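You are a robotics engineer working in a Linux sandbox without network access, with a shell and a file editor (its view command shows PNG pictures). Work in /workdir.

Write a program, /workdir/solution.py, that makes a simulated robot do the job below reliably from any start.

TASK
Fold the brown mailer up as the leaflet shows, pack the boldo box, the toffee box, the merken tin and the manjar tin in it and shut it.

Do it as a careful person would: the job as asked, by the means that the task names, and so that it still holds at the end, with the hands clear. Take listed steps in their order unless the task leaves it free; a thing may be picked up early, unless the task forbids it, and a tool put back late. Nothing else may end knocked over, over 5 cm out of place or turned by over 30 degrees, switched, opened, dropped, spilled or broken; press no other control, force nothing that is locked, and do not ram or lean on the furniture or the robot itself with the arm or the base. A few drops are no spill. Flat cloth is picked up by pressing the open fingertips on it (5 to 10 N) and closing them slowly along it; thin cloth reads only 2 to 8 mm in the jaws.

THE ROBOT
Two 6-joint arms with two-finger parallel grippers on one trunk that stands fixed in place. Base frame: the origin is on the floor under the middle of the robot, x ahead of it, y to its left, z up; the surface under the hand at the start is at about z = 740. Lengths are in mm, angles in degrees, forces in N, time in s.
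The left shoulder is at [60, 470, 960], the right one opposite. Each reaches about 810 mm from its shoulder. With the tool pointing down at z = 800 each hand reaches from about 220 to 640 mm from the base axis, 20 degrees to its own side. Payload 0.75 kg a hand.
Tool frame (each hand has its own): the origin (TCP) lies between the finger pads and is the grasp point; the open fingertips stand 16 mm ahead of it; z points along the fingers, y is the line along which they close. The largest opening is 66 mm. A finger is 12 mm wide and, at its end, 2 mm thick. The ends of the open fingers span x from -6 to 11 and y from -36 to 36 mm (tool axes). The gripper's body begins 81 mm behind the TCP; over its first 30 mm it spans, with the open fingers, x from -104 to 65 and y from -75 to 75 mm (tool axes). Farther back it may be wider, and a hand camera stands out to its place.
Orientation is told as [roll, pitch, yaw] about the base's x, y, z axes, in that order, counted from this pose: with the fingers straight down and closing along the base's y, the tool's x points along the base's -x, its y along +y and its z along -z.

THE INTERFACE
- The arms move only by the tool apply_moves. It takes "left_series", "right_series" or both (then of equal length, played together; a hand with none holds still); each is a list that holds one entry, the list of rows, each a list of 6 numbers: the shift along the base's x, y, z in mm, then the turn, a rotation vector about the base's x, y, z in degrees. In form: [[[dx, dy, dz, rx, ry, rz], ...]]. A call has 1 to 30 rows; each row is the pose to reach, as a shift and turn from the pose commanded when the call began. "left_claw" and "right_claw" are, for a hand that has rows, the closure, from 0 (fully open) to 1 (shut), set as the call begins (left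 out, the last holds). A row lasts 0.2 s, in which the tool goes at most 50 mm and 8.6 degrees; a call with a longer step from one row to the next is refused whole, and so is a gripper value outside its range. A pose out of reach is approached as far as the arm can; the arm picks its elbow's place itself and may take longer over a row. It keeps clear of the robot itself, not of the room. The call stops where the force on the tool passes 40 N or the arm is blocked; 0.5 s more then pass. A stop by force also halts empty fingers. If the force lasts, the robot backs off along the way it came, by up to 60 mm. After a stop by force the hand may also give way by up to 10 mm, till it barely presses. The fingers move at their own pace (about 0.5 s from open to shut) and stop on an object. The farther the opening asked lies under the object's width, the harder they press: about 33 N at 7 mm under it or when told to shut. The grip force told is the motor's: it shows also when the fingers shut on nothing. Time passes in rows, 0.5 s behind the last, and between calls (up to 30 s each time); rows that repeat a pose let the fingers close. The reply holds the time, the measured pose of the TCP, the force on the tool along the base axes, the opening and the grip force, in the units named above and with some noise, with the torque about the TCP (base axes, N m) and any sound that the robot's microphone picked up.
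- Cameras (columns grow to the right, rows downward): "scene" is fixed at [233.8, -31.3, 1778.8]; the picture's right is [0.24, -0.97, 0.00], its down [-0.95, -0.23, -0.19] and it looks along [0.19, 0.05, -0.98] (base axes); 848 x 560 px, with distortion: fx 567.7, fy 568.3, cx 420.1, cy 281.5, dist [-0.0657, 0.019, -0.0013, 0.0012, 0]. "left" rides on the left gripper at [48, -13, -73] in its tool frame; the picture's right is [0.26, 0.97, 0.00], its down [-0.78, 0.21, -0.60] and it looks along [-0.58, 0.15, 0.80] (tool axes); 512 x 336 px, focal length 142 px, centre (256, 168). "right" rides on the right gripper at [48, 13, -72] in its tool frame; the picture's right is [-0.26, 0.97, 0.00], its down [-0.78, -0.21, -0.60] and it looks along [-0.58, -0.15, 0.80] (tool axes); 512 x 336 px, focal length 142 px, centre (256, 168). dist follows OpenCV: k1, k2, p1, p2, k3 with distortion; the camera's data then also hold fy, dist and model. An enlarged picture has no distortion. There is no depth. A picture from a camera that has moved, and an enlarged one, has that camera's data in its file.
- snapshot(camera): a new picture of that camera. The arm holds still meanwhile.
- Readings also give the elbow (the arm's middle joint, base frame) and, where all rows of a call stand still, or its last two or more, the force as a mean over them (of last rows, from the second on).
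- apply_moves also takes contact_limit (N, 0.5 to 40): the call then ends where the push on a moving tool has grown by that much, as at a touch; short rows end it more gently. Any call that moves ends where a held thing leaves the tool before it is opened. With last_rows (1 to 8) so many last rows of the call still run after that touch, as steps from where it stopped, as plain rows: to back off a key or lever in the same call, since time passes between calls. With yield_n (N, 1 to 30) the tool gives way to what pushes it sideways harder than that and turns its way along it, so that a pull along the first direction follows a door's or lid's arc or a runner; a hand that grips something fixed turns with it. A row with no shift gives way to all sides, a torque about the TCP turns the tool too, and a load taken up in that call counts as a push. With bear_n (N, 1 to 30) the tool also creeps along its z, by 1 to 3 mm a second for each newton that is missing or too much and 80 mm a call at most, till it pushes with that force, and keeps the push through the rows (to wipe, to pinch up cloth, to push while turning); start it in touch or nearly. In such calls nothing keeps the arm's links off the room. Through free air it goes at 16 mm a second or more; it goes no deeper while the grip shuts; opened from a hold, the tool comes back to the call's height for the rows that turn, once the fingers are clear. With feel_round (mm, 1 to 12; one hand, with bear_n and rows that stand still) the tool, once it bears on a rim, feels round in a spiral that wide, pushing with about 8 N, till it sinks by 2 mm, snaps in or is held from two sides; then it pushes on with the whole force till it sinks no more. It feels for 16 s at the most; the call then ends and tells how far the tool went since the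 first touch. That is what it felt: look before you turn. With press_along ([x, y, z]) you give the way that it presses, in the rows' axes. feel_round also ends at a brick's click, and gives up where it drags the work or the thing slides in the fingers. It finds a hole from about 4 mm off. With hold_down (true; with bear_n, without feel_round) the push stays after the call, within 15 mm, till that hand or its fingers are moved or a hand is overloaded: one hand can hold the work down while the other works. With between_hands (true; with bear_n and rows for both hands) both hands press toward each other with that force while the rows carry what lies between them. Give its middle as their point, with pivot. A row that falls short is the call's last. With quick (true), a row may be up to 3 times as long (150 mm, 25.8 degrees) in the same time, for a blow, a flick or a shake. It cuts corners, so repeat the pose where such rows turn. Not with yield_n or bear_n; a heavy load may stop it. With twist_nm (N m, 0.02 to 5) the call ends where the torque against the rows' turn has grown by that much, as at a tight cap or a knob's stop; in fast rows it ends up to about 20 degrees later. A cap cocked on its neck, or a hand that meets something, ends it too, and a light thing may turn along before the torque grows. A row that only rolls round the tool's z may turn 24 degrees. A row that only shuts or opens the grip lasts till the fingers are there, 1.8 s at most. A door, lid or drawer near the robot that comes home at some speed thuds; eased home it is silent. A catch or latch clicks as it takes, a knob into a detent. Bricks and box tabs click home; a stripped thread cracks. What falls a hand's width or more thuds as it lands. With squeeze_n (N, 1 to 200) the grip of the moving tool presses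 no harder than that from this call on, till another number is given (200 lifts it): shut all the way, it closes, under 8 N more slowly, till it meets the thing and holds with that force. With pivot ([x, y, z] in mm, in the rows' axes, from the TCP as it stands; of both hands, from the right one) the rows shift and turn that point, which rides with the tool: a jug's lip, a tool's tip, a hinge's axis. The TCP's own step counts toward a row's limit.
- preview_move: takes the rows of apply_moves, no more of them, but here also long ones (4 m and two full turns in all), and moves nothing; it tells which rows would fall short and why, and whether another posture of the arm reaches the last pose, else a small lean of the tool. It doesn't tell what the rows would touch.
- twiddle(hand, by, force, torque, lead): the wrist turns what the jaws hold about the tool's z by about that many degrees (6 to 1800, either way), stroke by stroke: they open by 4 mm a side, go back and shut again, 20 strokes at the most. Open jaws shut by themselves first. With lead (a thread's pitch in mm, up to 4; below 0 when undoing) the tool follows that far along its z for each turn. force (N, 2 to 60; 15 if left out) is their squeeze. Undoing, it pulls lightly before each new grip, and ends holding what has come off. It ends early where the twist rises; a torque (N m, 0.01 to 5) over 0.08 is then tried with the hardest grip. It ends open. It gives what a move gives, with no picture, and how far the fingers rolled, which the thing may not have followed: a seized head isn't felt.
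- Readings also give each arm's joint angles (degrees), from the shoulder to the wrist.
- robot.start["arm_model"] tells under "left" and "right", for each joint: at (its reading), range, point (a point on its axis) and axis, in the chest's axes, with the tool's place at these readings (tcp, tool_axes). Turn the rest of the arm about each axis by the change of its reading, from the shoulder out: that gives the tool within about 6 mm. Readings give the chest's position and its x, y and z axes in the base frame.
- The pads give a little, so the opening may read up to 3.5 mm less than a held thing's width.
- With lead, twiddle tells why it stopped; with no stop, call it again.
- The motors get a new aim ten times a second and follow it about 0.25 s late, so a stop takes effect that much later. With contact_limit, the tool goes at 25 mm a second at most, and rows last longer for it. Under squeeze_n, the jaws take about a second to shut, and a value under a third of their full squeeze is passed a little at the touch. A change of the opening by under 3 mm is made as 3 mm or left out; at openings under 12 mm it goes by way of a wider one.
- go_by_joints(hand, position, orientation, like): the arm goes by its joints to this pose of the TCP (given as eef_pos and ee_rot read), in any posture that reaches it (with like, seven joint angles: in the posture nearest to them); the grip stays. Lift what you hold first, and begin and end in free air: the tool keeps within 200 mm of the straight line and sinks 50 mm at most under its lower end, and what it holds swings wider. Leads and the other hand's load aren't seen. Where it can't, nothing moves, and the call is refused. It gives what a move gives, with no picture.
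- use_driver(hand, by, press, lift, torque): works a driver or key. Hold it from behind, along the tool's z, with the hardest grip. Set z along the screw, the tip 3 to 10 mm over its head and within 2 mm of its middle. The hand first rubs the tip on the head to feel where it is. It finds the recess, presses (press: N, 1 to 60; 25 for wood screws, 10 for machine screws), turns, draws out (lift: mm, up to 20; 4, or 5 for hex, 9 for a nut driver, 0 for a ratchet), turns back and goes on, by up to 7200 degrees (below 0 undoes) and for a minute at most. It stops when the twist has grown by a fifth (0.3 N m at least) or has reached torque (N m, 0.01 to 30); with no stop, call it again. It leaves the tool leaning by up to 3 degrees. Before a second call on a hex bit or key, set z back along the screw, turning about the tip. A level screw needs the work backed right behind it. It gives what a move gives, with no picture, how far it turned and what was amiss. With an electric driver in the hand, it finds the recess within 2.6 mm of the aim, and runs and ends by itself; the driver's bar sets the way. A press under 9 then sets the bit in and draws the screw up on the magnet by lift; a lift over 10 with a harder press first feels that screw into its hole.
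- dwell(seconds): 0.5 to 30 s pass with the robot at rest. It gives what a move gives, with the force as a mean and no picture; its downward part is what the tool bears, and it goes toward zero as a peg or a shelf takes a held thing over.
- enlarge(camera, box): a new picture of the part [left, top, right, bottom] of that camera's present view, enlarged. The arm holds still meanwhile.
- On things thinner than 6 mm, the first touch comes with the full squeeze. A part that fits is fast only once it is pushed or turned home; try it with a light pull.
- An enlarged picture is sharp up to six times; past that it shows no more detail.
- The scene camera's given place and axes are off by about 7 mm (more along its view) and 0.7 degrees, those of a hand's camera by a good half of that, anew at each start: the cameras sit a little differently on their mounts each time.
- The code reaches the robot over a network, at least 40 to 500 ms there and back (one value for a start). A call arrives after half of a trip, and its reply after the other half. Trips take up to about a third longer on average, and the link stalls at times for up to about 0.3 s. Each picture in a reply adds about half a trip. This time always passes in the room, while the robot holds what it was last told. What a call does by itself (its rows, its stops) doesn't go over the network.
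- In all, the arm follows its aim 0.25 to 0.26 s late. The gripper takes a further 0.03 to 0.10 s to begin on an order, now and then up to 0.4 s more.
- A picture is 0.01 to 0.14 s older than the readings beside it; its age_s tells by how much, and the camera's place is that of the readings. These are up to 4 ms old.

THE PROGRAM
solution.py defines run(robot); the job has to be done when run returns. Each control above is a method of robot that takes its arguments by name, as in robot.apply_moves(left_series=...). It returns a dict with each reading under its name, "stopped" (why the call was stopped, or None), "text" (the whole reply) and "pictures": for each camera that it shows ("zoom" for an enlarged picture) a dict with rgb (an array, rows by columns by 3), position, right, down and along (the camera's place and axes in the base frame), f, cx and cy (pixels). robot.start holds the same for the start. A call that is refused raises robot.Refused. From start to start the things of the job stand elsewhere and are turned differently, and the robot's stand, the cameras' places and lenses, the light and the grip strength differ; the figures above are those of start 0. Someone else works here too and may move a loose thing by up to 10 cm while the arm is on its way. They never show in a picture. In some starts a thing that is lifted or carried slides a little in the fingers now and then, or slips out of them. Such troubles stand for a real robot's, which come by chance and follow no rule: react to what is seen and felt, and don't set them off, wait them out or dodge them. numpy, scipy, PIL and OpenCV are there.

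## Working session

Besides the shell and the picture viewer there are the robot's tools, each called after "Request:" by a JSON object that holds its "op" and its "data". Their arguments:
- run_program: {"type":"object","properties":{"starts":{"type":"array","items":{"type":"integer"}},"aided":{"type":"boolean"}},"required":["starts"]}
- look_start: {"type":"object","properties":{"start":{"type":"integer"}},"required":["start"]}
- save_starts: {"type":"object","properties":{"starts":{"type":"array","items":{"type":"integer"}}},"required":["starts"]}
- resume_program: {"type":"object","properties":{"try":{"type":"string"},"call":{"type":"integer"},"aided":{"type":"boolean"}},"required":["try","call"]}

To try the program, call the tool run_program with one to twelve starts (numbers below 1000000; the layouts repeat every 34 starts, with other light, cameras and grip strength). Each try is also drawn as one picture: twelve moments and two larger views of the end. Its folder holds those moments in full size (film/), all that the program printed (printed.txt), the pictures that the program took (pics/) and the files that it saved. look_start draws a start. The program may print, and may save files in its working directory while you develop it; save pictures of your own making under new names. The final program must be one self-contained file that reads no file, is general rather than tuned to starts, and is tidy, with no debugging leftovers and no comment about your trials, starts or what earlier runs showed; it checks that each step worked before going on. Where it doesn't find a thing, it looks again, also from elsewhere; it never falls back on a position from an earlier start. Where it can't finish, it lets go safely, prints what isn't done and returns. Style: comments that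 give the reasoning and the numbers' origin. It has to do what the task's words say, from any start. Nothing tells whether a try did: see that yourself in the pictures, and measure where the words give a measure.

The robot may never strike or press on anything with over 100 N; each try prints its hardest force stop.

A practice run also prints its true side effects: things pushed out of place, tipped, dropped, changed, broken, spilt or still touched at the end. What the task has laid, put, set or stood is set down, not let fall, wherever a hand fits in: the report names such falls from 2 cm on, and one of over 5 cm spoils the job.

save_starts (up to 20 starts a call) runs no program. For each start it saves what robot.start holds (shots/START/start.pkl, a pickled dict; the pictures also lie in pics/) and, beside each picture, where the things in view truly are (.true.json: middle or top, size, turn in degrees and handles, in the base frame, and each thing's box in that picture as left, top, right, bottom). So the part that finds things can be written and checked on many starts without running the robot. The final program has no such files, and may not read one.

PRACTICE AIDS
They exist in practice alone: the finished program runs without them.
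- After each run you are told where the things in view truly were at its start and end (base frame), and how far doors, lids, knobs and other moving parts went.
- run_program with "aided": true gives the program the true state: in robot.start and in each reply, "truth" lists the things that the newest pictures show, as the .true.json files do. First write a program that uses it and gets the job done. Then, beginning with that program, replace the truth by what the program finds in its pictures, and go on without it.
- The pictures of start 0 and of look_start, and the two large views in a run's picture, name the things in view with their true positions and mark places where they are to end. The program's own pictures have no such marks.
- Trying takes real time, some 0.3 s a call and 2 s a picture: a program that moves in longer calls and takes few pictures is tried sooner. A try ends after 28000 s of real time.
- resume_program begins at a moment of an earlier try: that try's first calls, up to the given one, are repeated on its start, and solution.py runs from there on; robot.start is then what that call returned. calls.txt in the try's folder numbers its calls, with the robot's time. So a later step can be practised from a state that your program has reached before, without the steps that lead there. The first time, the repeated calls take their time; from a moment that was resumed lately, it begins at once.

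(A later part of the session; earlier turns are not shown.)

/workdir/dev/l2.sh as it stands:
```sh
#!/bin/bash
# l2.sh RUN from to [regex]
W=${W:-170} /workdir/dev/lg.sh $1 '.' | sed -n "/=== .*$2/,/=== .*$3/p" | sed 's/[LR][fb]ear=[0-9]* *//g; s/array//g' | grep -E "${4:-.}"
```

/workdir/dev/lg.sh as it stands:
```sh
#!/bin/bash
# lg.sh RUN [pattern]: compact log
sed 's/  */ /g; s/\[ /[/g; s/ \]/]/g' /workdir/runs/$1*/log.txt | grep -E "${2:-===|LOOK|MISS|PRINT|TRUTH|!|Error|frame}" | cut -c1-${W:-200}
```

```bash
cd /workdir; for d in runs/094*; do echo "## $d"; W=220 dev/l2.sh $(basename $d) 'left wall' 'packing the toffee' 'lift_edge:1281|LOOK (true|seen)|PRINT' | sed 's/.*| tilt [0-9]* \[[^]]*\] [-0-9.]*/   SNAP/; s/LOOK true tilt [0-9]* \[[^]]*\] [-0-9.]*/true/; s/LOOK seen \[[^]]*\] [-0-9.]*/seen/; s/[LR][fb]ear=[-0-9]* *//g; s/(share.*//; s/tuck=[-0-9]* *//; s/lid=[-0-9]* *//' | head -24 | cut -c1-110 | paste -sd'|' | sed 's/  */ /g; s/\[[0-9]*\]//g' | cut -c1-1300; done
```

```text
## runs/094_start11
 SNAP f=77 b=75 Ltop=45 Lin=16 | true f=78 b=75 Ltop=22 Lin=4 Rout=2 Rtop=-5| seen f=76 b=76 Lout=2 Ltop=23 | true f=77 b=74 Ltop=78 Lin=5 | seen f=76 b=75 Lout=3 Ltop=81 Lin=3 | true f=78 b=75 Lout=27 Ltop=80 Lin=5 | seen f=78 b=75 Lout=31 Ltop=79 Lin=3 | true f=88 b=87 Lout=90 Ltop=81 Lin=98 | seen f=88 b=87 Lout=91 Ltop=78 Lin=98 | SNAP f=88 b=87 Lout=90 Ltop=81 Lin=98 Rtop=45 Rin=17| true f=88 b=87 Lout=90 Ltop=81 Lin=98 Rtop=21 Rin=5| seen f=89 b=88 Lout=91 Ltop=79 Lin=98 Rtop=23 Rin=3 | true f=88 b=88 Lout=90 Ltop=81 Lin=98 Rtop=80 Rin=6| seen f=87 b=88 Lout=91 Ltop=78 Lin=98 Rout=2 Rtop=83 Rin=3 | true f=87 b=88 Lout=90 Ltop=81 Lin=98 Rout=29 Rtop=80 Rin=5| seen f=87 b=88 Lout=91 Ltop=79 Lin=98 Rout=31 Rtop=81 Rin=3 | true f=89 b=89 Lout=90 Ltop=84 Lin=96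 Rout=90 Rtop=81 Rin=99| seen f=88 b=89 Lout=92 Ltop=78 Lin=97 Rout=98 Rtop=60 Rin=98 
## runs/094_start17
 SNAP f=78 b=74 Ltop=46 Lin=16 | true f=78 b=74 Ltop=22 Lin=5 Rout=-2 Rtop=5| seen f=79 b=75 Lout=2 Ltop=24 | true f=78 b=73 Ltop=79 Lin=5 Rtop=4| seen f=79 b=75 Ltop=81 | true f=78 b=74 Lout=30 Ltop=78 Lin=4 | seen f=79 b=75 Lout=30 Ltop=80 | true f=91 b=88 Lout=90 Ltop=81 Lin=98 | seen f=91 b=88 Lout=91 Ltop=78 Lin=98 | SNAP f=91 b=87 Lout=90 Ltop=81 Lin=98 Rtop=23 Rin=44| true f=91 b=88 Lout=90 Ltop=81 Lin=98 Rout=2 Rtop=7 Rin=22| seen f=93 b=89 Lout=91 Ltop=78 Lin=98 Rtop=26 | true f=90 b=88 Lout=90 Ltop=81 Lin=98 Rtop=12 Rin=77| seen f=92 b=88 Lout=90 Ltop=80 Lin=97 Rtop=84 Rin=3 | true f=88 b=88 Lout=90 Ltop=82 Lin=97 Rout=30 Rtop=10 Rin=74| seen f=90 b=88 Lout=90 Ltop=81 Lin=97 Rout=27 Rtop=83 Rin=3 | true f=88 b=89 Lout=90 Ltop=86 Lin=93 Rout=51 Rtop=36 Rin=79| seen f=90 b=89 Lout=90 Ltop=80 Lin=97 Rout=51 Rtop=107 Rin=3 | true f=89 b=88 Lout=90 Ltop=91 Lin=90 Rout=51 Rtop=37 Rin=79| seen f=91 b=89 Lout=91 Ltop=80 Lin=96 Rout=51 Rtop=108 Rin=4 | true f=88 b=89 Lout=90 Ltop=94 Lin=86 Rout=52 Rtop=37 Rin=79| seen f=91 b=89 Lout=91 Ltop=81 Lin=96 Rout=52 Rtop=107 Rin=4 | true f=89 b=89 Lout=90 Ltop=95 Lin=86 Rout=51 Rtop=37 Rin=79| seen f=90 b=90 Lout=90 Ltop=82 Lin=95 Rout=52 Rtop=108 Rin=4 
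## runs/094_start18
 SNAP f=76 b=75 Lout=2 Ltop=44 Lin=15 | true f=76 b=75 Ltop=19 Lin=3 | seen f=77 b=76 Ltop=18 Lin=3 | true f=76 b=75 Ltop=81 Lin=4 | seen f=77 b=76 Ltop=80 Lin=3 | true f=76 b=75 Lout=29 Ltop=78 Lin=4 | seen f=76 b=75 Lout=30 Ltop=80 Lin=3 | true f=88 b=87 Lout=90 Ltop=81 Lin=98 | seen f=90 b=88 Lout=91 Ltop=79 Lin=98 | SNAP f=89 b=87 Lout=90 Ltop=81 Lin=98 Rtop=47 Rin=17| true f=89 b=88 Lout=90 Ltop=81 Lin=98 Rtop=23 Rin=6| seen f=90 b=88 Lout=90 Ltop=80 Lin=97 Rtop=29 | true f=89 b=87 Lout=90 Ltop=81 Lin=98 Rtop=79 Rin=6| seen f=91 b=88 Lout=91 Ltop=80 Lin=97 Rtop=86 | true f=89 b=87 Lout=90 Ltop=81 Lin=98 Rout=30 Rtop=79 Rin=6| seen f=91 b=88 Lout=91 Ltop=80 Lin=97 Rout=32 Rtop=86 | true f=89 b=89 Lout=90 Ltop=84 Lin=95 Rout=90 Rtop=81 Rin=98| seen f=89 b=90 Lout=91 Ltop=80 Lin=96 Rout=92 Rtop=67 Rin=97 
## runs/094_start19
 SNAP f=78 b=75 Ltop=46 Lin=14 | true f=78 b=75 Ltop=19 | seen f=79 b=75 Lout=2 Ltop=16 Lin=3 |PRINT folding the left inner wall: the finger slides off the edge; looking again| true f=77 b=75 Ltop=22 | seen f=79 b=75 Lout=2 Ltop=15 Lin=3 |PRINT folding the left inner wall: the finger slides off the edge; looking again| true f=79 b=75 Ltop=23 | seen f=79 b=75 Lout=2 Ltop=15 Lin=3 |PRINT folding the left inner wall: the finger slides off the edge; looking again| true f=78 b=75 Ltop=24 | seen f=79 b=75 Lout=3 Ltop=14 Lin=3 |PRINT Not done: the left wall, and all after it (folding the left inner wall did not work in 4 tries).
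## runs/094_start21
 SNAP f=78 b=74 Ltop=45 Lin=18 | true f=78 b=74 Ltop=20 Lin=6 | seen f=78 b=75 Lout=2 Ltop=21 Lin=3 | true f=77 b=74 Ltop=80 Lin=7 | seen f=78 b=75 Lout=3 Ltop=80 Lin=3 | true f=78 b=74 Lout=28 Ltop=79 Lin=6 | seen f=78 b=75 Lout=30 Ltop=82 Lin=3 | true f=91 b=90 Lout=90 Ltop=81 Lin=98 | seen f=91 b=91 Lout=91 Ltop=78 Lin=98 | SNAP f=90 b=90 Lout=90 Ltop=81 Lin=98 Rtop=43 Rin=16| true f=90 b=90 Lout=90 Ltop=81 Lin=98 Rtop=19 Rin=5| seen f=92 b=90 Lout=91 Ltop=79 Lin=98 Rtop=22 Rin=3 | true f=90 b=90 Lout=90 Ltop=81 Lin=98 Rtop=80 Rin=5| seen f=92 b=91 Lout=91 Ltop=79 Lin=98 Rtop=83 Rin=3 | true f=88 b=90 Lout=90 Ltop=81 Lin=98 Rout=28 Rtop=80 Rin=5| seen f=91 b=90 Lout=90 Ltop=79 Lin=98 Rout=30 Rtop=82 Rin=3 | true f=89 b=90 Lout=90 Ltop=85 Lin=94 Rout=90 Rtop=80 Rin=99| seen f=89 b=90 Lout=92 Ltop=79 Lin=98 Rout=96 Rtop=149 Rin=3 
## runs/094_start24
 SNAP f=77 b=74 Ltop=43 Lin=19 | true f=78 b=74 Ltop=22 Lin=7 | seen f=78 b=75 Ltop=23 Lin=3 | true f=77 b=74 Ltop=77 Lin=7 | seen f=78 b=75 Lout=2 Ltop=82 Lin=2 | true f=77 b=74 Lout=28 Ltop=78 Lin=6 | seen f=78 b=75 Lout=29 Ltop=82 Lin=2 | true f=90 b=87 Lout=90 Ltop=80 Lin=99 | seen f=90 b=88 Lout=90 Ltop=79 Lin=98 | SNAP f=90 b=87 Lout=90 Ltop=80 Lin=99 Rtop=47 Rin=17| true f=89 b=88 Lout=90 Ltop=80 Lin=99 Rtop=24 Rin=6| seen f=90 b=88 Lout=90 Ltop=79 Lin=97 Rtop=24 Rin=3 | true f=89 b=88 Lout=90 Ltop=81 Lin=99 Rtop=78 Rin=6| seen f=91 b=89 Lout=91 Ltop=80 Lin=97 Rtop=84 Rin=3 | true f=88 b=88 Lout=90 Ltop=81 Lin=99 Rout=30 Rtop=79 Rin=6| seen f=90 b=88 Lout=90 Ltop=81 Lin=97 Rout=31 Rtop=83 Rin=3 | true f=89 b=89 Lout=89 Ltop=85 Lin=95 Rout=90 Rtop=81 Rin=98| seen f=89 b=90 Lout=91 Ltop=81 Lin=96 Rout=98 Rtop=60 Rin=98 
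## runs/094_start26
 SNAP f=77 b=74 Lout=3 Ltop=43 Lin=14 | true f=77 b=73 Ltop=20 | seen f=76 b=74 Ltop=18 |PRINT folding the left inner wall: the finger slides off the edge; looking again| true f=78 b=74 Ltop=21 | seen f=76 b=74 Ltop=18 |PRINT folding the left inner wall: the finger slides off the edge; looking again| true f=77 b=74 Ltop=20 Rout=3 Rtop=-7| seen f=77 b=74 Lout=2 Ltop=15 Lin=3 |PRINT folding the left inner wall: the finger slides off the edge; looking again| true f=78 b=74 Ltop=20 | seen f=76 b=74 Lout=2 Ltop=14 Lin=3 |PRINT Not done: the left wall, and all after it (folding the left inner wall did not work in 4 tries).
## runs/094_start27
 SNAP f=78 b=75 Ltop=23 Lin=42 | true f=78 b=75 Ltop=9 Lin=20 | seen f=79 b=76 Lout=3 Ltop=21 | true f=78 b=75 Ltop=67 Lin=22 | seen f=79 b=76 Lout=3 Ltop=82 Lin=3 | true f=79 b=75 Lout=28 Ltop=64 Lin=22 | seen f=79 b=76 Lout=31 Ltop=80 Lin=3 | true f=89 b=87 Lout=90 Ltop=81 Lin=98 | seen f=92 b=88 Lout=92 Ltop=77 Lin=98 Rtop=2 | SNAP f=88 b=88 Lout=90 Ltop=81 Lin=98 Rtop=24 Rin=39| true f=88 b=87 Lout=90 Ltop=81 Lin=98 Rout=2 Rtop=8 Rin=18| seen f=92 b=88 Lout=91 Ltop=77 Lin=98 Rtop=26 | true f=89 b=88 Lout=90 Ltop=81 Lin=98 Rout=4 Rtop=69 Rin=19| seen f=92 b=88 Lout=91 Ltop=78 Lin=97 Rout=4 Rtop=85 Rin=3 | true f=88 b=88 Lout=90 Ltop=81 Lin=98 Rout=30 Rtop=70 Rin=16| seen f=91 b=88 Lout=91 Ltop=79 Lin=97 Rout=32 Rtop=83 Rin=4 | true f=89 b=89 Lout=90 Ltop=83 Lin=97 Rout=90 Rtop=82 Rin=97| seen f=93 b=89 Lout=92 Ltop=78 Lin=97 Rout=90 Rtop=80 Rin=98 
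## runs/094_start28
 SNAP f=79 b=75 Ltop=47 Lin=15 | true f=79 b=75 Ltop=23 Lin=4 Rtop=-3| seen f=79 b=75 Lout=2 Ltop=21 Lin=3 | true f=79 b=74 Ltop=79 Lin=4 Rout=2 Rtop=-5| seen f=79 b=75 Lout=3 Ltop=79 Lin=3 Rtop=-2 | true f=78 b=74 Lout=28 Ltop=79 Lin=4 | seen f=79 b=75 Lout=29 Ltop=81 Lin=2 | true f=88 b=88 Lout=90 Ltop=80 Lin=99 | seen f=88 b=88 Lout=90 Ltop=79 Lin=98 Rtop=-2 | SNAP f=88 b=88 Lout=90 Ltop=80 Lin=99 Rtop=45 Rin=16| true f=89 b=88 Lout=90 Ltop=80 Lin=99 Rtop=24 Rin=4| seen f=88 b=88 Lout=90 Ltop=80 Lin=97 Rtop=23 | true f=89 b=87 Lout=90 Ltop=80 Lin=99 Rtop=79 Rin=5| seen f=88 b=88 Lout=90 Ltop=80 Lin=97 Rtop=84 | true f=88 b=87 Lout=90 Ltop=81 Lin=99 Rout=29 Rtop=79 Rin=5| seen f=87 b=88 Lout=90 Ltop=80 Lin=97 Rout=32 Rtop=83 | true f=88 b=89 Lout=90 Ltop=83 Lin=96 Rout=90 Rtop=80 Rin=99| seen f=89 b=89 Lout=90 Ltop=81 Lin=96 Rout=97 Rtop=70 Rin=99 
## runs/094_start29
 SNAP f=78 b=75 Ltop=43 Lin=18 | true f=78 b=75 Ltop=22 Lin=7 | seen f=77 b=75 Ltop=25 Lin=3 | true f=79 b=74 Lout=15 Ltop=71 Lin=6 | seen f=79 b=74 Lout=8 Ltop=81 Lin=3 Rout=2 | true f=78 b=74 Lout=33 Ltop=72 Lin=6 | seen f=78 b=75 Lout=37 Ltop=71 Lin=2 | true f=87 b=88 Lout=90 Ltop=81 Lin=98 | seen f=90 b=89 Lout=91 Ltop=78 Lin=98 Rout=2 | SNAP f=88 b=88 Lout=90 Ltop=81 Lin=98 Rtop=45 Rin=17| true f=88 b=88 Lout=90 Ltop=81 Lin=98 Rtop=20 Rin=5| seen f=89 b=88 Lout=91 Ltop=79 Lin=98 Rout=3 Rtop=23 | true f=87 b=88 Lout=90 Ltop=81 Lin=98 Rtop=79 Rin=5| seen f=88 b=88 Lout=91 Ltop=79 Lin=97 Rtop=82 | true f=88 b=89 Lout=90 Ltop=81 Lin=98 Rout=30 Rtop=76 Rin=5| seen f=87 b=89 Lout=91 Ltop=80 Lin=97 Rout=33 Rtop=78 | true f=88 b=89 Lout=90 Ltop=83 Lin=96 Rout=90 Rtop=82 Rin=97| seen f=89 b=90 Lout=91 Ltop=79 Lin=97 Rout=92 Rtop=68 Rin=98 
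## runs/094_start6
 SNAP f=77 b=75 Ltop=45 Lin=18 | true f=78 b=75 Ltop=22 Lin=6 | seen f=78 b=75 Lout=2 Ltop=22 Lin=3 Rout=2 Rtop=-2 | true f=78 b=74 Lout=15 Ltop=70 Lin=7 | seen f=78 b=74 Lout=9 Ltop=78 Lin=3 Rtop=-2 | true f=78 b=74 Lout=33 Ltop=68 Lin=6 | seen f=78 b=74 Lout=36 Ltop=68 Lin=2 Rout=2 Rtop=-3 | true f=89 b=87 Lout=90 Ltop=80 Lin=99 | seen f=90 b=88 Lout=92 Ltop=75 Lin=98 | SNAP f=89 b=87 Lout=90 Ltop=80 Lin=99 Rtop=42 Rin=22| true f=89 b=88 Lout=90 Ltop=80 Lin=99 Rtop=20 Rin=9| seen f=90 b=88 Lout=91 Ltop=79 Lin=98 Rtop=26 | true f=89 b=88 Lout=90 Ltop=80 Lin=99 Rtop=78 Rin=10| seen f=90 b=88 Lout=91 Ltop=80 Lin=97 Rtop=82 Rin=3 | true f=89 b=88 Lout=90 Ltop=80 Lin=99 Rout=29 Rtop=77 Rin=9| seen f=92 b=88 Lout=91 Ltop=80 Lin=97 Rout=31 Rtop=82 Rin=3 | true f=89 b=89 Lout=90 Ltop=82 Lin=97 Rout=90 Rtop=81 Rin=98| seen f=89 b=90 Lout=91 Ltop=80 Lin=97 Rout=91 Rtop=67 Rin=98 
## runs/094_start7
 SNAP f=78 b=75 Ltop=40 Lin=20 | true f=78 b=74 Ltop=19 Lin=8 Rout=2 Rtop=-4| seen f=78 b=75 Ltop=24 Rtop=-2 | true f=78 b=75 Ltop=79 Lin=8 | seen f=79 b=75 Lout=3 Ltop=83 Rtop=-2 | true f=77 b=75 Lout=28 Ltop=79 Lin=7 | seen f=78 b=75 Lout=31 Ltop=83 | true f=90 b=90 Lout=90 Ltop=82 Lin=97 | seen f=90 b=91 Lout=91 Ltop=79 Lin=98 | SNAP f=90 b=89 Lout=90 Ltop=82 Lin=97 Rtop=42 Rin=19| true f=90 b=90 Lout=90 Ltop=82 Lin=97 Rtop=18 Rin=7| seen f=91 b=91 Lout=91 Ltop=80 Lin=97 Rtop=22 Rin=3 | true f=90 b=90 Lout=90 Ltop=82 Lin=97 Rtop=79 Rin=7| seen f=93 b=90 Lout=91 Ltop=80 Lin=97 Lwing=2 Rtop=84 Rin=3 | true f=88 b=89 Lout=90 Ltop=82 Lin=97 Rout=28 Rtop=79 Rin=7| seen f=91 b=89 Lout=91 Ltop=79 Lin=97 Rout=30 Rtop=83 Rin=3 | true f=87 b=89 Lout=90 Ltop=85 Lin=94 Rout=90 Rtop=70 Rin=106| seen f=90 b=90 Lout=90 Ltop=80 Lin=97 Rout=92 Rtop=66 Rin=99 | true f=89 b=89 Lout=90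 Ltop=87 Lin=92 Rout=90 Rtop=81 Rin=98| seen f=89 b=90 Lout=91 Ltop=80 Lin=97 Rout=91 Rtop=65 Rin=99 
```

```bash
cd /workdir; for r in 17 27 6 29; do echo "## $r"; W=200 dev/l2.sh 094_start$r 'right wall' 'packing the toffee' 'crease_top|lift_edge|crease_outer|===' | head -19; done
```

```text
## 17
=== the right wall: call 549, t 0, real 911
[555] lift_edge:1268 r [-21.3 -195. 45.4] e [-1.3 -3.2 0.8] F [2 0 4] w66 
[556] lift_edge:1271 r [-20.1 -195.5 13.8] e [-0.1 0.8 -0.8] F [2 1 5] w66 
[558] lift_edge:1272 r [-19.9 -194.4 4.3] e [0.2 -2.6 -0.3] F [-11 -16 14] w66 | tilt 0 [388. 1.5] 0.6 f=91 b=87 Lout=90 Ltop=81 Lin=98 
[560] lift_edge:1274 r [-18.5 -193.5 4.3] e [1.5 -1.7 -0.3] F [0 -9 -4] w66 | tilt 0 [388.5 2.] 0.9 f=91 b=87 Lout=90 Ltop=81 Lin=98 
[562] lift_edge:1275 r [-18.2 -192.5 18.7] e [1.8 -2.5 -1.2] F [2 -7 -9] w66 | tilt 0 [388.6 2.2] 1.0 f=91 b=87 Lout=90 Ltop=81 Lin=98 Rout=3 Rtop=5 Rin=4
[564] lift_edge:1281 r [-17.7 -158. 53.9] e [2.3 -1.1 -2.1] F [-7 -10 4] w66 | tilt 0 [388.7 2.3] 1.0 f=91 b=87 Lout=90 Ltop=81 Lin=98 Rtop=23 Rin=44
[566] lift_edge:1282 r [-20.3 -197. 34.5] e [-0.3 1.3 0.8] F [10 9 -5] w66 | tilt 0 [388.7 2.2] 1.0 f=91 b=87 Lout=90 Ltop=81 Lin=98 Rtop=9 Rin=22
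[568] lift_edge:1283 r [-18.6 -195.2 102.8] e [1.4 3.1 -1.] F [1 1 -8] w66 | tilt 0 [388.8 2.3] 1.0 f=91 b=88 Lout=90 Ltop=81 Lin=98 Rtop=9 Rin=22
[583] crease_top:1415 r [-16. -259.4 31.3] e [-1. -0. 0.3] F [-7 -3 6] w0 
[584] crease_top:1416 r [-13.4 -233. 6.8] e [1.6 1.5 0.7] F [-6 -2 5] w0 
[585] crease_top:1417 r [-13.4 -124. 28.6] e [1.7 -5.3 -1.5] F [-10 -8 4] w0 
[587] crease_top:1419 r [-16.7 -221.7 87.8] e [-1.7 -0.7 -3.3] F [8 4 -8] w0 
[602] crease_outer:1435 r [-17.5 -168.8 77.6] e [-2.4 -2.1 -0.2] F [1 2 5] w40 
[603] crease_outer:1436 r [-15.7 -164.2 30.8] e [-0.7 -0.1 -2.1] F [1 1 5] w40 
[604] crease_outer:1437 r [-14.7 -167.6 31.1] e [0.3 -3.5 -1.7] F [-4 -6 0] w2 
[605] crease_outer:1438 r [-10.7 -123.6 81.2] e [4.3 1.6 4.9] F [-9 -18 2] w2 
[607] crease_outer:1440 r [-10.8 -140.7 64.1] e [4.2 -1.2 3.9] F [8 11 -2] w2 
## 27
=== the right wall: call 554, t 0, real 937
[560] lift_edge:1268 r [-20.8 -193.1 44.3] e [-0.8 -1.2 -0.3] F [3 1 4] w66 
[561] lift_edge:1271 r [-20.5 -194.5 14.7] e [-0.5 1.9 0.1] F [2 3 4] w66 
[563] lift_edge:1272 r [-19.8 -196.6 4.8] e [0.1 -4.7 0.2] F [-11 -16 13] w66 | tilt 0 [390.6 1.3] -0.5 f=88 b=88 Lout=90 Ltop=81 Lin=98 
[565] lift_edge:1274 r [-18.8 -194. 5.3] e [1.2 -2.2 0.7] F [-2 -10 -3] w66 | tilt 0 [391. 2.2] -0.3 f=88 b=88 Lout=90 Ltop=81 Lin=98 
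[567] lift_edge:1275 r [-18.8 -192.9 18.2] e [1.2 -3. -1.7] F [1 -7 -9] w66 | tilt 0 [391. 2.2] -0.3 f=88 b=88 Lout=90 Ltop=81 Lin=98 Rout=3 Rtop=4 Rin=4
[569] lift_edge:1281 r [-17.9 -161.8 53.5] e [2. -4.9 -2.6] F [-5 -11 4] w66 | tilt 0 [391. 2.2] -0.3 f=88 b=88 Lout=90 Ltop=81 Lin=98 Rtop=24 Rin=39
[571] lift_edge:1282 r [-19. -198.4 33.7] e [1. -0.1 -0.1] F [11 9 -6] w66 | tilt 0 [390.9 2.3] -0.3 f=88 b=88 Lout=90 Ltop=81 Lin=98 Rtop=10 Rin=18
[573] lift_edge:1283 r [-19.3 -199.5 103.1] e [0.6 -1.2 -0.6] F [-1 -1 -9] w66 | tilt 0 [390.9 2.2] -0.3 f=88 b=88 Lout=90 Ltop=81 Lin=98 Rtop=10 Rin=18
[588] crease_top:1415 r [-16.2 -259.6 31.2] e [-1.2 -0.2 0.2] F [-8 -2 6] w0 
[589] crease_top:1416 r [-14.6 -234.8 5.1] e [0.4 -0.4 -0.9] F [-7 -3 6] w0 
[590] crease_top:1417 r [-10.2 -124.2 30.3] e [4.8 -5.6 0.2] F [-8 -9 4] w0 
[592] crease_top:1419 r [-14.8 -220.3 90.6] e [0.3 0.7 -0.5] F [10 4 -7] w0 
[607] crease_outer:1435 r [-16.7 -160.3 82.6] e [-1.7 -1.4 -0.2] F [0 2 4] w40 
[608] crease_outer:1436 r [-14.9 -160.6 37.8] e [0.1 0.2 -0.1] F [2 2 5] w40 
[609] crease_outer:1437 r [-14.8 -161.5 35.5] e [0.2 -0.7 -2.4] F [11 10 0] w2 
[610] crease_outer:1438 r [-12.4 -123.9 77.6] e [2.6 1.2 1.3] F [-9 -18 0] w2 
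[612] crease_outer:1440 r [-12.8 -139.6 60.8] e [2.2 -0.2 0.6] F [12 17 -4] w2 
=== packing the toffee box: call 658, t 0, real 1115
## 6
=== the right wall: call 534, t 0, real 880
[540] lift_edge:1268 r [-20.9 -194.4 44.] e [-1. -2.5 -0.5] F [2 1 4] w66 
[541] lift_edge:1271 r [-20.8 -195.5 13.9] e [-0.7 0.9 -0.7] F [2 1 5] w66 
[543] lift_edge:1272 r [-19.4 -194.3 5.2] e [0.5 -2.5 0.6] F [-4 -10 12] w66 | tilt 0 [394.8 -8.9] -3.0 f=89 b=87 Lout=90 Ltop=80 Lin=99 
[545] lift_edge:1274 r [-17. -192.9 5.9] e [2.9 -1.2 1.3] F [-1 -10 -6] w66 | tilt 0 [395.8 -7.8] -2.4 f=89 b=87 Lout=90 Ltop=80 Lin=99 
[547] lift_edge:1275 r [-17.6 -191.8 20.] e [2.3 -1.9 0.1] F [1 -8 -8] w66 | tilt 0 [395.9 -7.7] -2.4 f=89 b=87 Lout=90 Ltop=80 Lin=99 Rout=4 Rtop=4 Rin=4
[549] lift_edge:1281 r [-17.7 -158.9 54.6] e [2.2 -2.1 -1.4] F [-8 -9 4] w66 | tilt 0 [395.9 -7.7] -2.3 f=89 b=87 Lout=90 Ltop=80 Lin=99 Rtop=42 Rin=22
[551] lift_edge:1282 r [-19.7 -197.2 34.4] e [0.4 1.1 0.7] F [10 8 -5] w66 | tilt 0 [396. -7.8] -2.4 f=89 b=88 Lout=90 Ltop=80 Lin=99 Rtop=20 Rin=9
[553] lift_edge:1283 r [-19.6 -196.9 104.] e [0.5 1.4 0.3] F [-1 0 -8] w66 | tilt 0 [395.9 -7.8] -2.4 f=89 b=88 Lout=90 Ltop=80 Lin=99 Rtop=20 Rin=9
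[568] crease_top:1415 r [-16.2 -259.6 31.1] e [-1.2 -0.1 0.1] F [-7 -2 6] w0 
[569] crease_top:1416 r [-14.3 -234.4 5.6] e [0.7 -0.1 -0.5] F [-5 -3 5] w0 
[570] crease_top:1417 r [-11.2 -122.7 30.2] e [3.6 -4.3 0.1] F [-6 -7 5] w0 
[572] crease_top:1419 r [-16.4 -221.3 90.1] e [-1.4 -0.2 -1.] F [9 4 -8] w0 
[587] crease_outer:1435 r [-15. -168.7 77.4] e [-0.1 -0.6 -0.8] F [2 1 5] w40 
[588] crease_outer:1436 r [-16. -165.1 33.3] e [-1. -0.3 -0.1] F [2 2 5] w40 
[589] crease_outer:1437 r [-15.7 -164.2 32.6] e [-0.7 0.5 -0.8] F [-9 -7 4] w2 
[590] crease_outer:1438 r [-13.5 -122.8 78.3] e [1.6 2.2 2.] F [-7 -15 -1] w2 
[592] crease_outer:1440 r [-14.3 -139.6 60.5] e [0.7 -0.1 0.1] F [12 15 -5] w2 
=== packing the toffee box: call 636, t 0, real 1049
## 29
=== the right wall: call 515, t 0, real 874
[521] lift_edge:1268 r [-20.1 -193.6 43.9] e [-0.1 -1.8 -0.7] F [2 1 4] w66 
[522] lift_edge:1271 r [-20.5 -195.2 14.9] e [-0.5 1.2 0.3] F [2 2 4] w66 
[524] lift_edge:1272 r [-19.6 -195.9 4.3] e [0.3 -4.1 -0.3] F [-9 -14 12] w66 | tilt 0 [394.4 -2.2] -1.8 f=88 b=89 Lout=90 Ltop=81 Lin=98 
[526] lift_edge:1274 r [-18. -192.7 5.2] e [1.9 -1. 0.6] F [-1 -9 -5] w66 | tilt 0 [395.1 -1.1] -1.5 f=88 b=87 Lout=90 Ltop=81 Lin=98 
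[528] lift_edge:1275 r [-17.7 -191.7 19.5] e [2.3 -1.8 -0.5] F [2 -6 -8] w66 | tilt 0 [395.3 -1.] -1.5 f=88 b=88 Lout=90 Ltop=81 Lin=98 Rout=3 Rtop=5 Rin=5
[530] lift_edge:1281 r [-18. -160.4 53.5] e [1.9 -3.6 -2.5] F [-7 -11 3] w66 | tilt 0 [395.4 -1.] -1.6 f=88 b=88 Lout=90 Ltop=81 Lin=98 Rtop=45 Rin=17
[532] lift_edge:1282 r [-20. -198.4 34.] e [0. -0.1 0.2] F [9 8 -5] w66 | tilt 0 [395.5 -1.] -1.6 f=88 b=88 Lout=90 Ltop=81 Lin=98 Rtop=22 Rin=5
[534] lift_edge:1283 r [-19.2 -198.5 103.6] e [0.8 -0.2 -0.2] F [0 -1 -8] w66 | tilt 0 [395.5 -0.9] -1.6 f=88 b=88 Lout=90 Ltop=81 Lin=98 Rtop=22 Rin=5
[549] crease_top:1415 r [-15.5 -260.1 31.1] e [-0.5 -0.7 0.1] F [-6 -2 6] w0 
[550] crease_top:1416 r [-15.3 -234.6 5.5] e [-0.3 -0.1 -0.5] F [-6 -2 6] w0 
[551] crease_top:1417 r [-11.7 -122.3 29.8] e [3.2 -3.8 -0.3] F [-7 -8 4] w0 
[553] crease_top:1419 r [-16.4 -220.9 89.5] e [-1.4 0.2 -1.6] F [6 3 -7] w0 
[568] crease_outer:1435 r [-16.6 -173.2 77.1] e [-1.6 -0.5 -1.] F [1 1 4] w40 
[569] crease_outer:1436 r [-15.5 -168. 33.1] e [-0.5 -1.3 -0.5] F [-3 -3 4] w40 
[570] crease_outer:1437 r [-14.6 -166.1 33.6] e [0.4 0.5 -0.] F [10 9 -1] w2 
[571] crease_outer:1438 r [-13.2 -122. 78.6] e [1.9 3.1 2.3] F [-8 -16 0] w2 
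[573] crease_outer:1440 r [-13.9 -139.6 62.8] e [1.2 1.8 1.5] F [10 13 -4] w2 
=== packing the toffee box: call 618, t 0, real 1048
```

```bash
cd /workdir; cat src/p1_base.py
```

```text
import re

import cv2
import numpy as np
from scipy.ndimage import map_coordinates
from scipy.spatial.transform import Rotation

X, Y, Z = np.eye(3)
DOWN = np.diag([-1.0, 1, -1])       # tool axes with the fingers straight down, closing along y
TIP = np.array([2.5, 0, 16.0])      # midway between the fingertips, in tool axes
TABLE = 740.0
OPEN = 66.0
HANDS = ('left', 'right')
SIDE = {'left': 1, 'right': -1}
HAND = {1: 'left', -1: 'right'}
NO_OFFSET = (np.zeros(3), np.eye(3))


class Failed(Exception):
    """A step could not be done; the text says which."""


def vec(*a):
    return np.array(a, float)


def unit(v):
    return v / np.linalg.norm(v)


def rot(axis, deg=1.0):
    """Rotation matrix of the rotation vector axis * deg (degrees)."""
    x, y, z = np.radians(np.asarray(axis, float) * deg)
    a = (x * x + y * y + z * z) ** 0.5 + 1e-12
    k = np.array([[0, -z, y], [z, 0, -x], [-y, x, 0]]) / a
    return np.eye(3) + np.sin(a) * k + (1 - np.cos(a)) * k @ k


def rvec(R):
    return np.degrees(Rotation.from_matrix(R).as_rotvec())


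def cross(a, b):
    return a[..., [1, 2, 0]] * b[..., [2, 0, 1]] - a[..., [2, 0, 1]] * b[..., [1, 2, 0]]


def refine(misses, x, prior, spread, tolerances):
    """Gauss-Newton steps on misses (in units of their noise), with x held near its prior. Each step
    discounts the misses beyond its tolerance. Returns x and its remaining spread."""
    for tolerance in tolerances:
        r = misses(x)
        J = np.column_stack([(misses(x + 0.01 * step) - r) / 0.01 for step in np.diag(spread)])
        weight = 1 / (1 + (r / tolerance) ** 2)
        inverse = np.linalg.inv(J.T @ (weight[:, None] * J) + np.eye(len(x)))
        x = x - spread * (inverse @ (J.T @ (weight * r) + (x - prior) / spread))
    return x, spread * np.sqrt(np.diag(inverse))


def tool(azimuth, tilt, spin=0.0):
    """Tool axes with the fingers tilted from straight down toward the azimuth, then spun about
    themselves. With no spin the jaws close sideways, at +-90 in the plane of the tilt."""
    return rot(Z, azimuth) @ rot(Y, -tilt) @ DOWN @ rot(Z, spin)


def given_pose(picture):
    """A camera's place and its axes (right, down, along) as the robot tells them."""
    axes = np.column_stack([picture['right'], picture['down'], picture['along']])
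    return np.array(picture['position'], float), Rotation.from_matrix(axes).as_matrix()


# ---------------------------------------------------------------- the arms

class Arm:
    """One arm: where its tool truly is for given readings, and what to command to get there."""

    JOINTS = [0, 1, 3, 4, 5, 6]     # the third of the seven listed joints is a dummy
    # Corrections to the readings, with their expected size: joint zeros (deg), give under
    # gravity (deg per N m), the hand camera's seat (mm, deg) and the arm's foot (mm, deg).
    PRIOR = np.r_[np.zeros(6), 0, 0.25, 0.2, 0, 0, np.zeros(12)]
    SPREAD = np.r_[1, 1, 1, 3, 3, 3, 0.1, 0.2, 0.3, 0.3, 0.3, 3, 3, 3, 0.4, 0.4, 0.4, 10, 10, 10, 0.6, 0.6, 0.6]
    GIVE = vec(0.7, 0.16, 0.14, 0.85, 0.35, 2.0)     # of the joints' servos, degrees per N m

    def __init__(self, hand, start):
        model = start['arm_model'][hand]
        chest = np.array(start['chest position'], float)
        self.hand = hand
        self.zero = np.array(model['at'])[self.JOINTS]
        self.range = np.array(model['range'])[self.JOINTS]
        self.points = np.array(model['point'])[self.JOINTS] + chest
        self.axes = np.array([unit(a) for a in np.array(model['axis'])[self.JOINTS]])
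        self.tcp = np.array(model['tcp']) + chest
        self.tcp_axes = Rotation.from_matrix(np.array(model['tool_axes']).T).as_matrix()
        self.wrist = self.tcp_axes.T @ (self.tcp - self.points[4]) + TIP     # from the wrist to the tip
        self.fix = self.PRIOR.copy()
        self.parked = self.solve(self.chain, vec(350, 320 * SIDE[hand], 910), DOWN, self.zero)
        self.read(start)
        self.restart()

    def chain(self, q):
        """Tip, tool axes, Jacobian (per degree) and gravity torques at joint angles q."""
        R, t, A, P = np.eye(3), np.zeros(3), np.zeros((6, 3)), np.zeros((6, 3))
        for i in range(6):
            A[i], P[i] = R @ self.axes[i], R @ self.points[i] + t
            r = rot(self.axes[i], q[i] - self.zero[i])
            t, R = t + R @ (self.points[i] - r @ self.points[i]), R @ r
        tcp, R = R @ self.tcp + t, R @ self.tcp_axes
        tip = tcp + R @ TIP
        # Link masses (kg) and their middles, estimated for an arm of this size.
        mass = vec(0, 0.8, 0.35, 0.4, 0.15, 0.65)
        middle = np.array([P[0], 0.3 * P[1] + 0.7 * P[2], (P[2] + P[3]) / 2, (P[3] + P[4]) / 2,
                           P[4] + 45 * R[:, 2], tcp + R @ vec(-15, 0, -105)])
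        lever = np.cumsum((mass[:, None] * middle)[::-1], 0)[::-1] - np.cumsum(mass[::-1])[::-1, None] * P
        gravity = 9.81e-3 * (A * cross(lever, -Z)).sum(1)
        return tip, R, np.vstack([np.radians(cross(A, tip - P)).T, A.T]), gravity

    def true(self, q, fix=None):
        """Like chain, for where the tool truly is when the joints read q."""
        fix = self.fix if fix is None else fix
        gravity = self.chain(q)[3]
        tip, R, J, _ = self.chain(q + fix[:6] + np.r_[0, fix[6:11]] * gravity)
        foot, turn = self.points[1], rot(fix[20:23])
        return foot + turn @ (tip - foot) + fix[17:20], turn @ R, J, gravity

    @staticmethod
    def solve(model, tip, R, q):
        """Joint angles near q at which the model reaches the pose, or None."""
        for _ in range(25):
            p, Q, J, _ = model(q)
            miss = np.r_[tip - p, rvec(R @ Q.T)]
            if np.abs(miss).max() < 0.02:
                return q
            step = np.linalg.solve(J.T @ J + 1e-5 * np.eye(6), J.T @ miss)
            q = q + step * min(1, 25 / np.abs(step).max())
        return None

    def reach(self, tip, R, q, margin):
        """Joint readings for a true pose, or None if it lies within so many degrees of a joint's stop."""
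        q = self.solve(self.true, tip, R, q)
        inside = q is not None and (q > self.range[:, 0] + margin).all() and (q < self.range[:, 1] - margin).all()
        return q if inside else None

    def posture(self, tip, R, flipped):
        """Joint readings for a true pose, with the wrist bent its usual way or the other; or None."""
        wrist = tip - R @ self.wrist
        q = self.solve(self.chain, wrist + DOWN @ self.wrist, DOWN, self.zero)
        for roll, spin in ((0, 0), (70, 0), (-70, 0), (0, 120), (140, -120), (-140, 120)):
            found = None if q is None else self.solve(self.true, tip, R, np.r_[q[:3], roll, 50, spin])
            if found is not None:
                if (found[4] < 0) != flipped:
                    found = found * (1, 1, 1, 1, -1, 1) + (0, 0, 0, 180, 0, 180)
                return self.reach(tip, R, (found + 180) % 360 - 180, 4)
        return None

    def read(self, reply):
        R = Rotation.from_euler('xyz', reply[self.hand + '_ee_rot'], degrees=True).as_matrix() @ DOWN
        self.reading = (np.array(reply[self.hand + '_eef_pos']) + R @ TIP, R)
        joints = np.array(reply[self.hand + '_joint angles'])[self.JOINTS]
        q = self.solve(self.chain, *self.reading, joints)
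        self.q = joints if q is None else q
        self.tip, self.R = self.true(self.q)[:2]
        self.force = np.array(reply[self.hand + '_contact_force'])
        self.width = reply[self.hand + '_gripper_width']

    def restart(self):
        """Take the present pose as the aim."""
        self.aim, self.push = (self.tip, self.R), np.zeros(3)
        self.aim_q, self.strain, self.drag = self.q.copy(), np.zeros(6), np.zeros(6)
        self.rebase()

    def rebase(self):
        """At the start and after a stop, the robot counts from the present pose and itself allows for the sag."""
        tip, R = self.command_for(self.q, 0, 0, NO_OFFSET)
        self.command, self.offset = self.reading, (self.reading[0] - tip, self.reading[1] @ R.T)

    def strain_for(self, q, push):
        """How far the soft joints must be commanded beyond q for the tip to push with that force."""
        return self.GIVE * (np.degrees(self.chain(q)[2][:3].T) @ push / 1000)

    def command_for(self, q, strain, drag, offset=None):
        """The pose to command so that the joints come to rest at q. Each joint stops short by its
        friction on the side it comes from (drag, -1 to 1) and sags under gravity. The numbers
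        (degrees, and degrees per N m) were fitted to readings of free moves."""
        gravity = self.chain(q)[3]
        friction = vec(0.09, 0.28 + 0.07 * abs(gravity[1]), 0.45, 0.22, 0.2, 0.18)
        tip, R = self.chain(q + strain + friction * drag - vec(0, 0.15, 0.07, 0.4, 0.25, 0) * gravity)[:2]
        shift, turn = offset or self.offset
        return tip + shift, turn @ R

    def learn(self):
        """In free air, what is left between aim and pose is an offset of the command."""
        tip, R = self.chain(self.aim_q)[:2]
        self.offset = (self.offset[0] + tip - self.reading[0], R @ self.reading[1].T @ self.offset[1])
        self.aim_q = self.q.copy()

    def seat(self, picture):
        """The hand camera's nominal place and axes, from the tip and in tool axes."""
        tip, R = self.reading
        place, axes = given_pose(picture)
        return R.T @ (place - tip), R.T @ axes

    def camera(self, q, seat, fix=None):
        """The hand camera's true place and axes."""
        fix = self.fix if fix is None else fix
        tip, R = self.true(q, fix)[:2]
        return tip + R @ (seat[0] + fix[11:14]), R @ rot(fix[14:17]) @ seat[1]

    def calibrate(self, sights):
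        """Fit the corrections to (joints, seat, measured camera pose); returns the misses in mm."""
        def misses(fix):
            poses = [(self.camera(q, seat, fix), seen) for q, seat, seen in sights]
            return np.array([np.r_[p - seen[0], 3 * rvec(R @ seen[1].T)] for (p, R), seen in poses])

        # A picture places the camera to about 0.4 mm; one degree counts as 3 mm.
        self.correct(refine(lambda f: misses(f).ravel() / 0.4, self.fix, self.PRIOR, self.SPREAD, (30, 4, 2.5, 2.5))[0])
        return np.linalg.norm(misses(self.fix), axis=1)

    def correct(self, fix):
        self.fix = fix
        self.tip, self.R = self.true(self.q)[:2]
        self.aim = self.true(self.aim_q)[:2]


class Rig:
    """Moves the fingertips along paths given in true coordinates."""

    def __init__(self, robot):
        self.robot = robot
        self.arm = {h: Arm(h, robot.start) for h in HANDS}
        self.clicks = 0

    def take(self, reply):
        if 'left_eef_pos' in reply:
            for arm in self.arm.values():
                arm.read(reply)
        self.clicks += sum(line.count('click') for line in reply['text'].split('\n') if line.startswith('heard'))
        return reply

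    def plan(self, ways, speed):
        """Rows for each hand. A way point is (tip, axes) or (tip, axes, force to push with);
        None keeps the tip or the axes as they are."""
        last = {h: (a.aim, a.push, a.aim_q, a.strain, a.drag) for h, a in self.arm.items() if h in ways}
        rows = {h: [] for h in ways}
        for i in range(max(len(w) for w in ways.values())):
            legs = {}
            for h, way in ways.items():
                (p0, R0), f0 = last[h][:2]
                p1, R1, f1 = (*way[min(i, len(way) - 1)], np.zeros(3))[:3]
                legs[h] = (np.zeros(3) if p1 is None else p1 - p0, np.zeros(3) if R1 is None else rvec(R1 @ R0.T), f1 - f0)
            # A row lasts 0.2 s; 6.5 degrees leave room under the limit of 8.6 for friction's share.
            count = max(max(np.linalg.norm(leg, axis=1) / (0.2 * speed, 6.5, 5)) for leg in legs.values())
            count = max(1, int(np.ceil(count - 1e-6)))
            for h, (shift, turn, rise) in legs.items():
                for _ in range(count):
                    (p, R), push, q0, strain0, drag = last[h]
                    pose, push = (p + shift / count, rot(turn, 1 / count) @ R), push + rise / count
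                    q = self.arm[h].reach(*pose, q0, 1)
                    if q is None:
                        raise Failed(f'the {h} hand cannot reach {np.round(pose[0])}')
                    strain = self.arm[h].strain_for(q, push)
                    last[h] = (pose, push, q, strain, np.clip(drag + (q + strain - q0 - strain0) / 0.04, -1, 1))
                    rows[h].append(last[h])
        return rows

    def move(self, ways, speed=100, jaws=None, hold=0, free=False, carrying=False, **options):
        """Play way points of one or both hands, and then hold rows more. jaws is the opening in mm for
        the first hand, or a dict; free says that the move ends touching nothing, so that its miss can
        be learned from."""
        rows = {h: r + r[-1:] * hold for h, r in self.plan(ways, speed).items()}
        jaws = {} if jaws is None else jaws if isinstance(jaws, dict) else {next(iter(ways)): jaws}
        options |= {h + '_claw': float(np.clip(1 - width / OPEN, 0, 1)) for h, width in jaws.items()}
        for _ in range(40):
            steps = self.commands(rows)
            for h, step in steps.items():
                tip, R = self.arm[h].command
                options[h + '_series'] = [[np.r_[p - Q @ TIP - tip + R @ TIP, rvec(Q @ R.T)].tolist() for _, (p, Q) in step[:30]]]
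            reply = self.take(self.robot.apply_moves(**options))
            stop = reply['stopped']
            if stop and (carrying or 'left the tool' not in stop):
                for arm in self.arm.values():
                    arm.restart()
                raise Failed(f'the move was stopped: {stop}')
            # Card that gives way between the fingers is told as a lost load; the move then goes on.
            row = re.search(r'in row (\d+)', reply['text']) if stop else None
            done = max(1, int(row[1]) - 1) if row else 30
            for h, step in steps.items():
                arm = self.arm[h]
                (arm.aim, arm.push, arm.aim_q, arm.strain, arm.drag), arm.command = step[:done][-1]
                if f'{h} hand out of reach' in reply['text']:
                    free = False
                    arm.rebase()
            rows = {h: [row for row, _ in step[done:]] for h, step in steps.items()}
            rest = len(next(iter(rows.values())))
            if stop:        # a stop takes the push off both hands
                for h, arm in self.arm.items():
                    rows[h] = rows.get(h) or [(arm.aim, arm.push, arm.aim_q, arm.strain, arm.drag)] * max(rest, 1)
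                    arm.rebase()
            elif not rest:
                break
        for h in ways if free else ():
            self.arm[h].learn()

    def commands(self, rows):
        """Each row with its command. Rows that the corrections make longer than 50 mm or 8.6 degrees are split."""
        steps = {h: [(row, self.arm[h].command_for(*row[2:])) for row in r] for h, r in rows.items()}
        out = {h: [] for h in steps}
        last = {h: self.arm[h].command for h in steps}
        for both in zip(*steps.values()):
            legs = {h: (p - last[h][0], rvec(R @ last[h][1].T)) for h, (_, (p, R)) in zip(steps, both)}
            parts = 1 + int(max(max(np.linalg.norm(d) / 46, np.linalg.norm(w) / 8.4) for d, w in legs.values()))
            for h, (row, command) in zip(steps, both):
                out[h] += [(row, (last[h][0] + legs[h][0] * k / parts, rot(legs[h][1], k / parts) @ last[h][1]))
                           for k in range(1, parts + 1)]
                last[h] = command
        return out

    def swing(self, hand, q, halvings=3):
        """Go by the joints to the angles q, through free air; a way that is refused as too wide is halved."""
        arm = self.arm[hand]
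        if np.abs(q - arm.aim_q).max() < 3:
            return
        tip, R = arm.command_for(q, 0, 0, NO_OFFSET)
        angles = Rotation.from_matrix(R @ DOWN).as_euler('xyz', degrees=True)
        try:
            reply = self.take(self.robot.go_by_joints(hand=hand, position=(tip - R @ TIP).tolist(),
                                                      orientation=angles.tolist(), like=np.insert(q, 2, 0).tolist()))
        except self.robot.Refused:
            if not halvings:
                raise Failed(f'the {hand} arm finds no way to {np.round(tip)}')
            half = (arm.aim_q + q) / 2
            half[4] = np.copysign(max(abs(half[4]), 12), half[4])       # a straight wrist has no clear posture
            self.swing(hand, half, halvings - 1)
            return self.swing(hand, q, halvings - 1)
        arm.restart()
        if reply['stopped']:
            raise Failed(f'the {hand} arm was stopped on its way')
        arm.command, arm.offset, arm.aim, arm.aim_q = (tip, R), NO_OFFSET, arm.true(q)[:2], q

    def park(self, hand):
        """Take the hand up and aside, out of the other's way and of the scene camera's view."""
        arm = self.arm[hand]
        self.swing(hand, np.r_[arm.parked[:3], arm.aim_q[3:]])

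    def travel(self, hand, tip, R, flipped=False):
        """Bring the hand to a pose in free air. The wrist is turned round at the parking place."""
        arm = self.arm[hand]
        q = arm.posture(tip, R, flipped)
        if q is None:
            raise Failed(f'the {hand} hand cannot reach {np.round(tip)}')
        if np.abs(q - arm.aim_q)[3:].max() > 45:
            self.park(hand)
            self.swing(hand, np.r_[arm.parked[:3], q[3:]])
        self.swing(hand, q)

    def settle(self, hand, within=0.8):
        """Repeat the last aim in free air till the tip is that close to it."""
        for _ in range(3):
            if np.linalg.norm(self.arm[hand].tip - self.arm[hand].aim[0]) > within:
                self.move({hand: [(None, None)]}, free=True)

    def approach(self, hand, way, jaws, flipped=False):
        """Come to the end of a way through free air, by the joints to its beginning."""
        self.travel(hand, *way[0][:2], flipped)
        self.move({hand: way}, 150, jaws, free=True, squeeze_n=200)

    def wait(self, seconds):
        self.take(self.robot.dwell(seconds=seconds))
```

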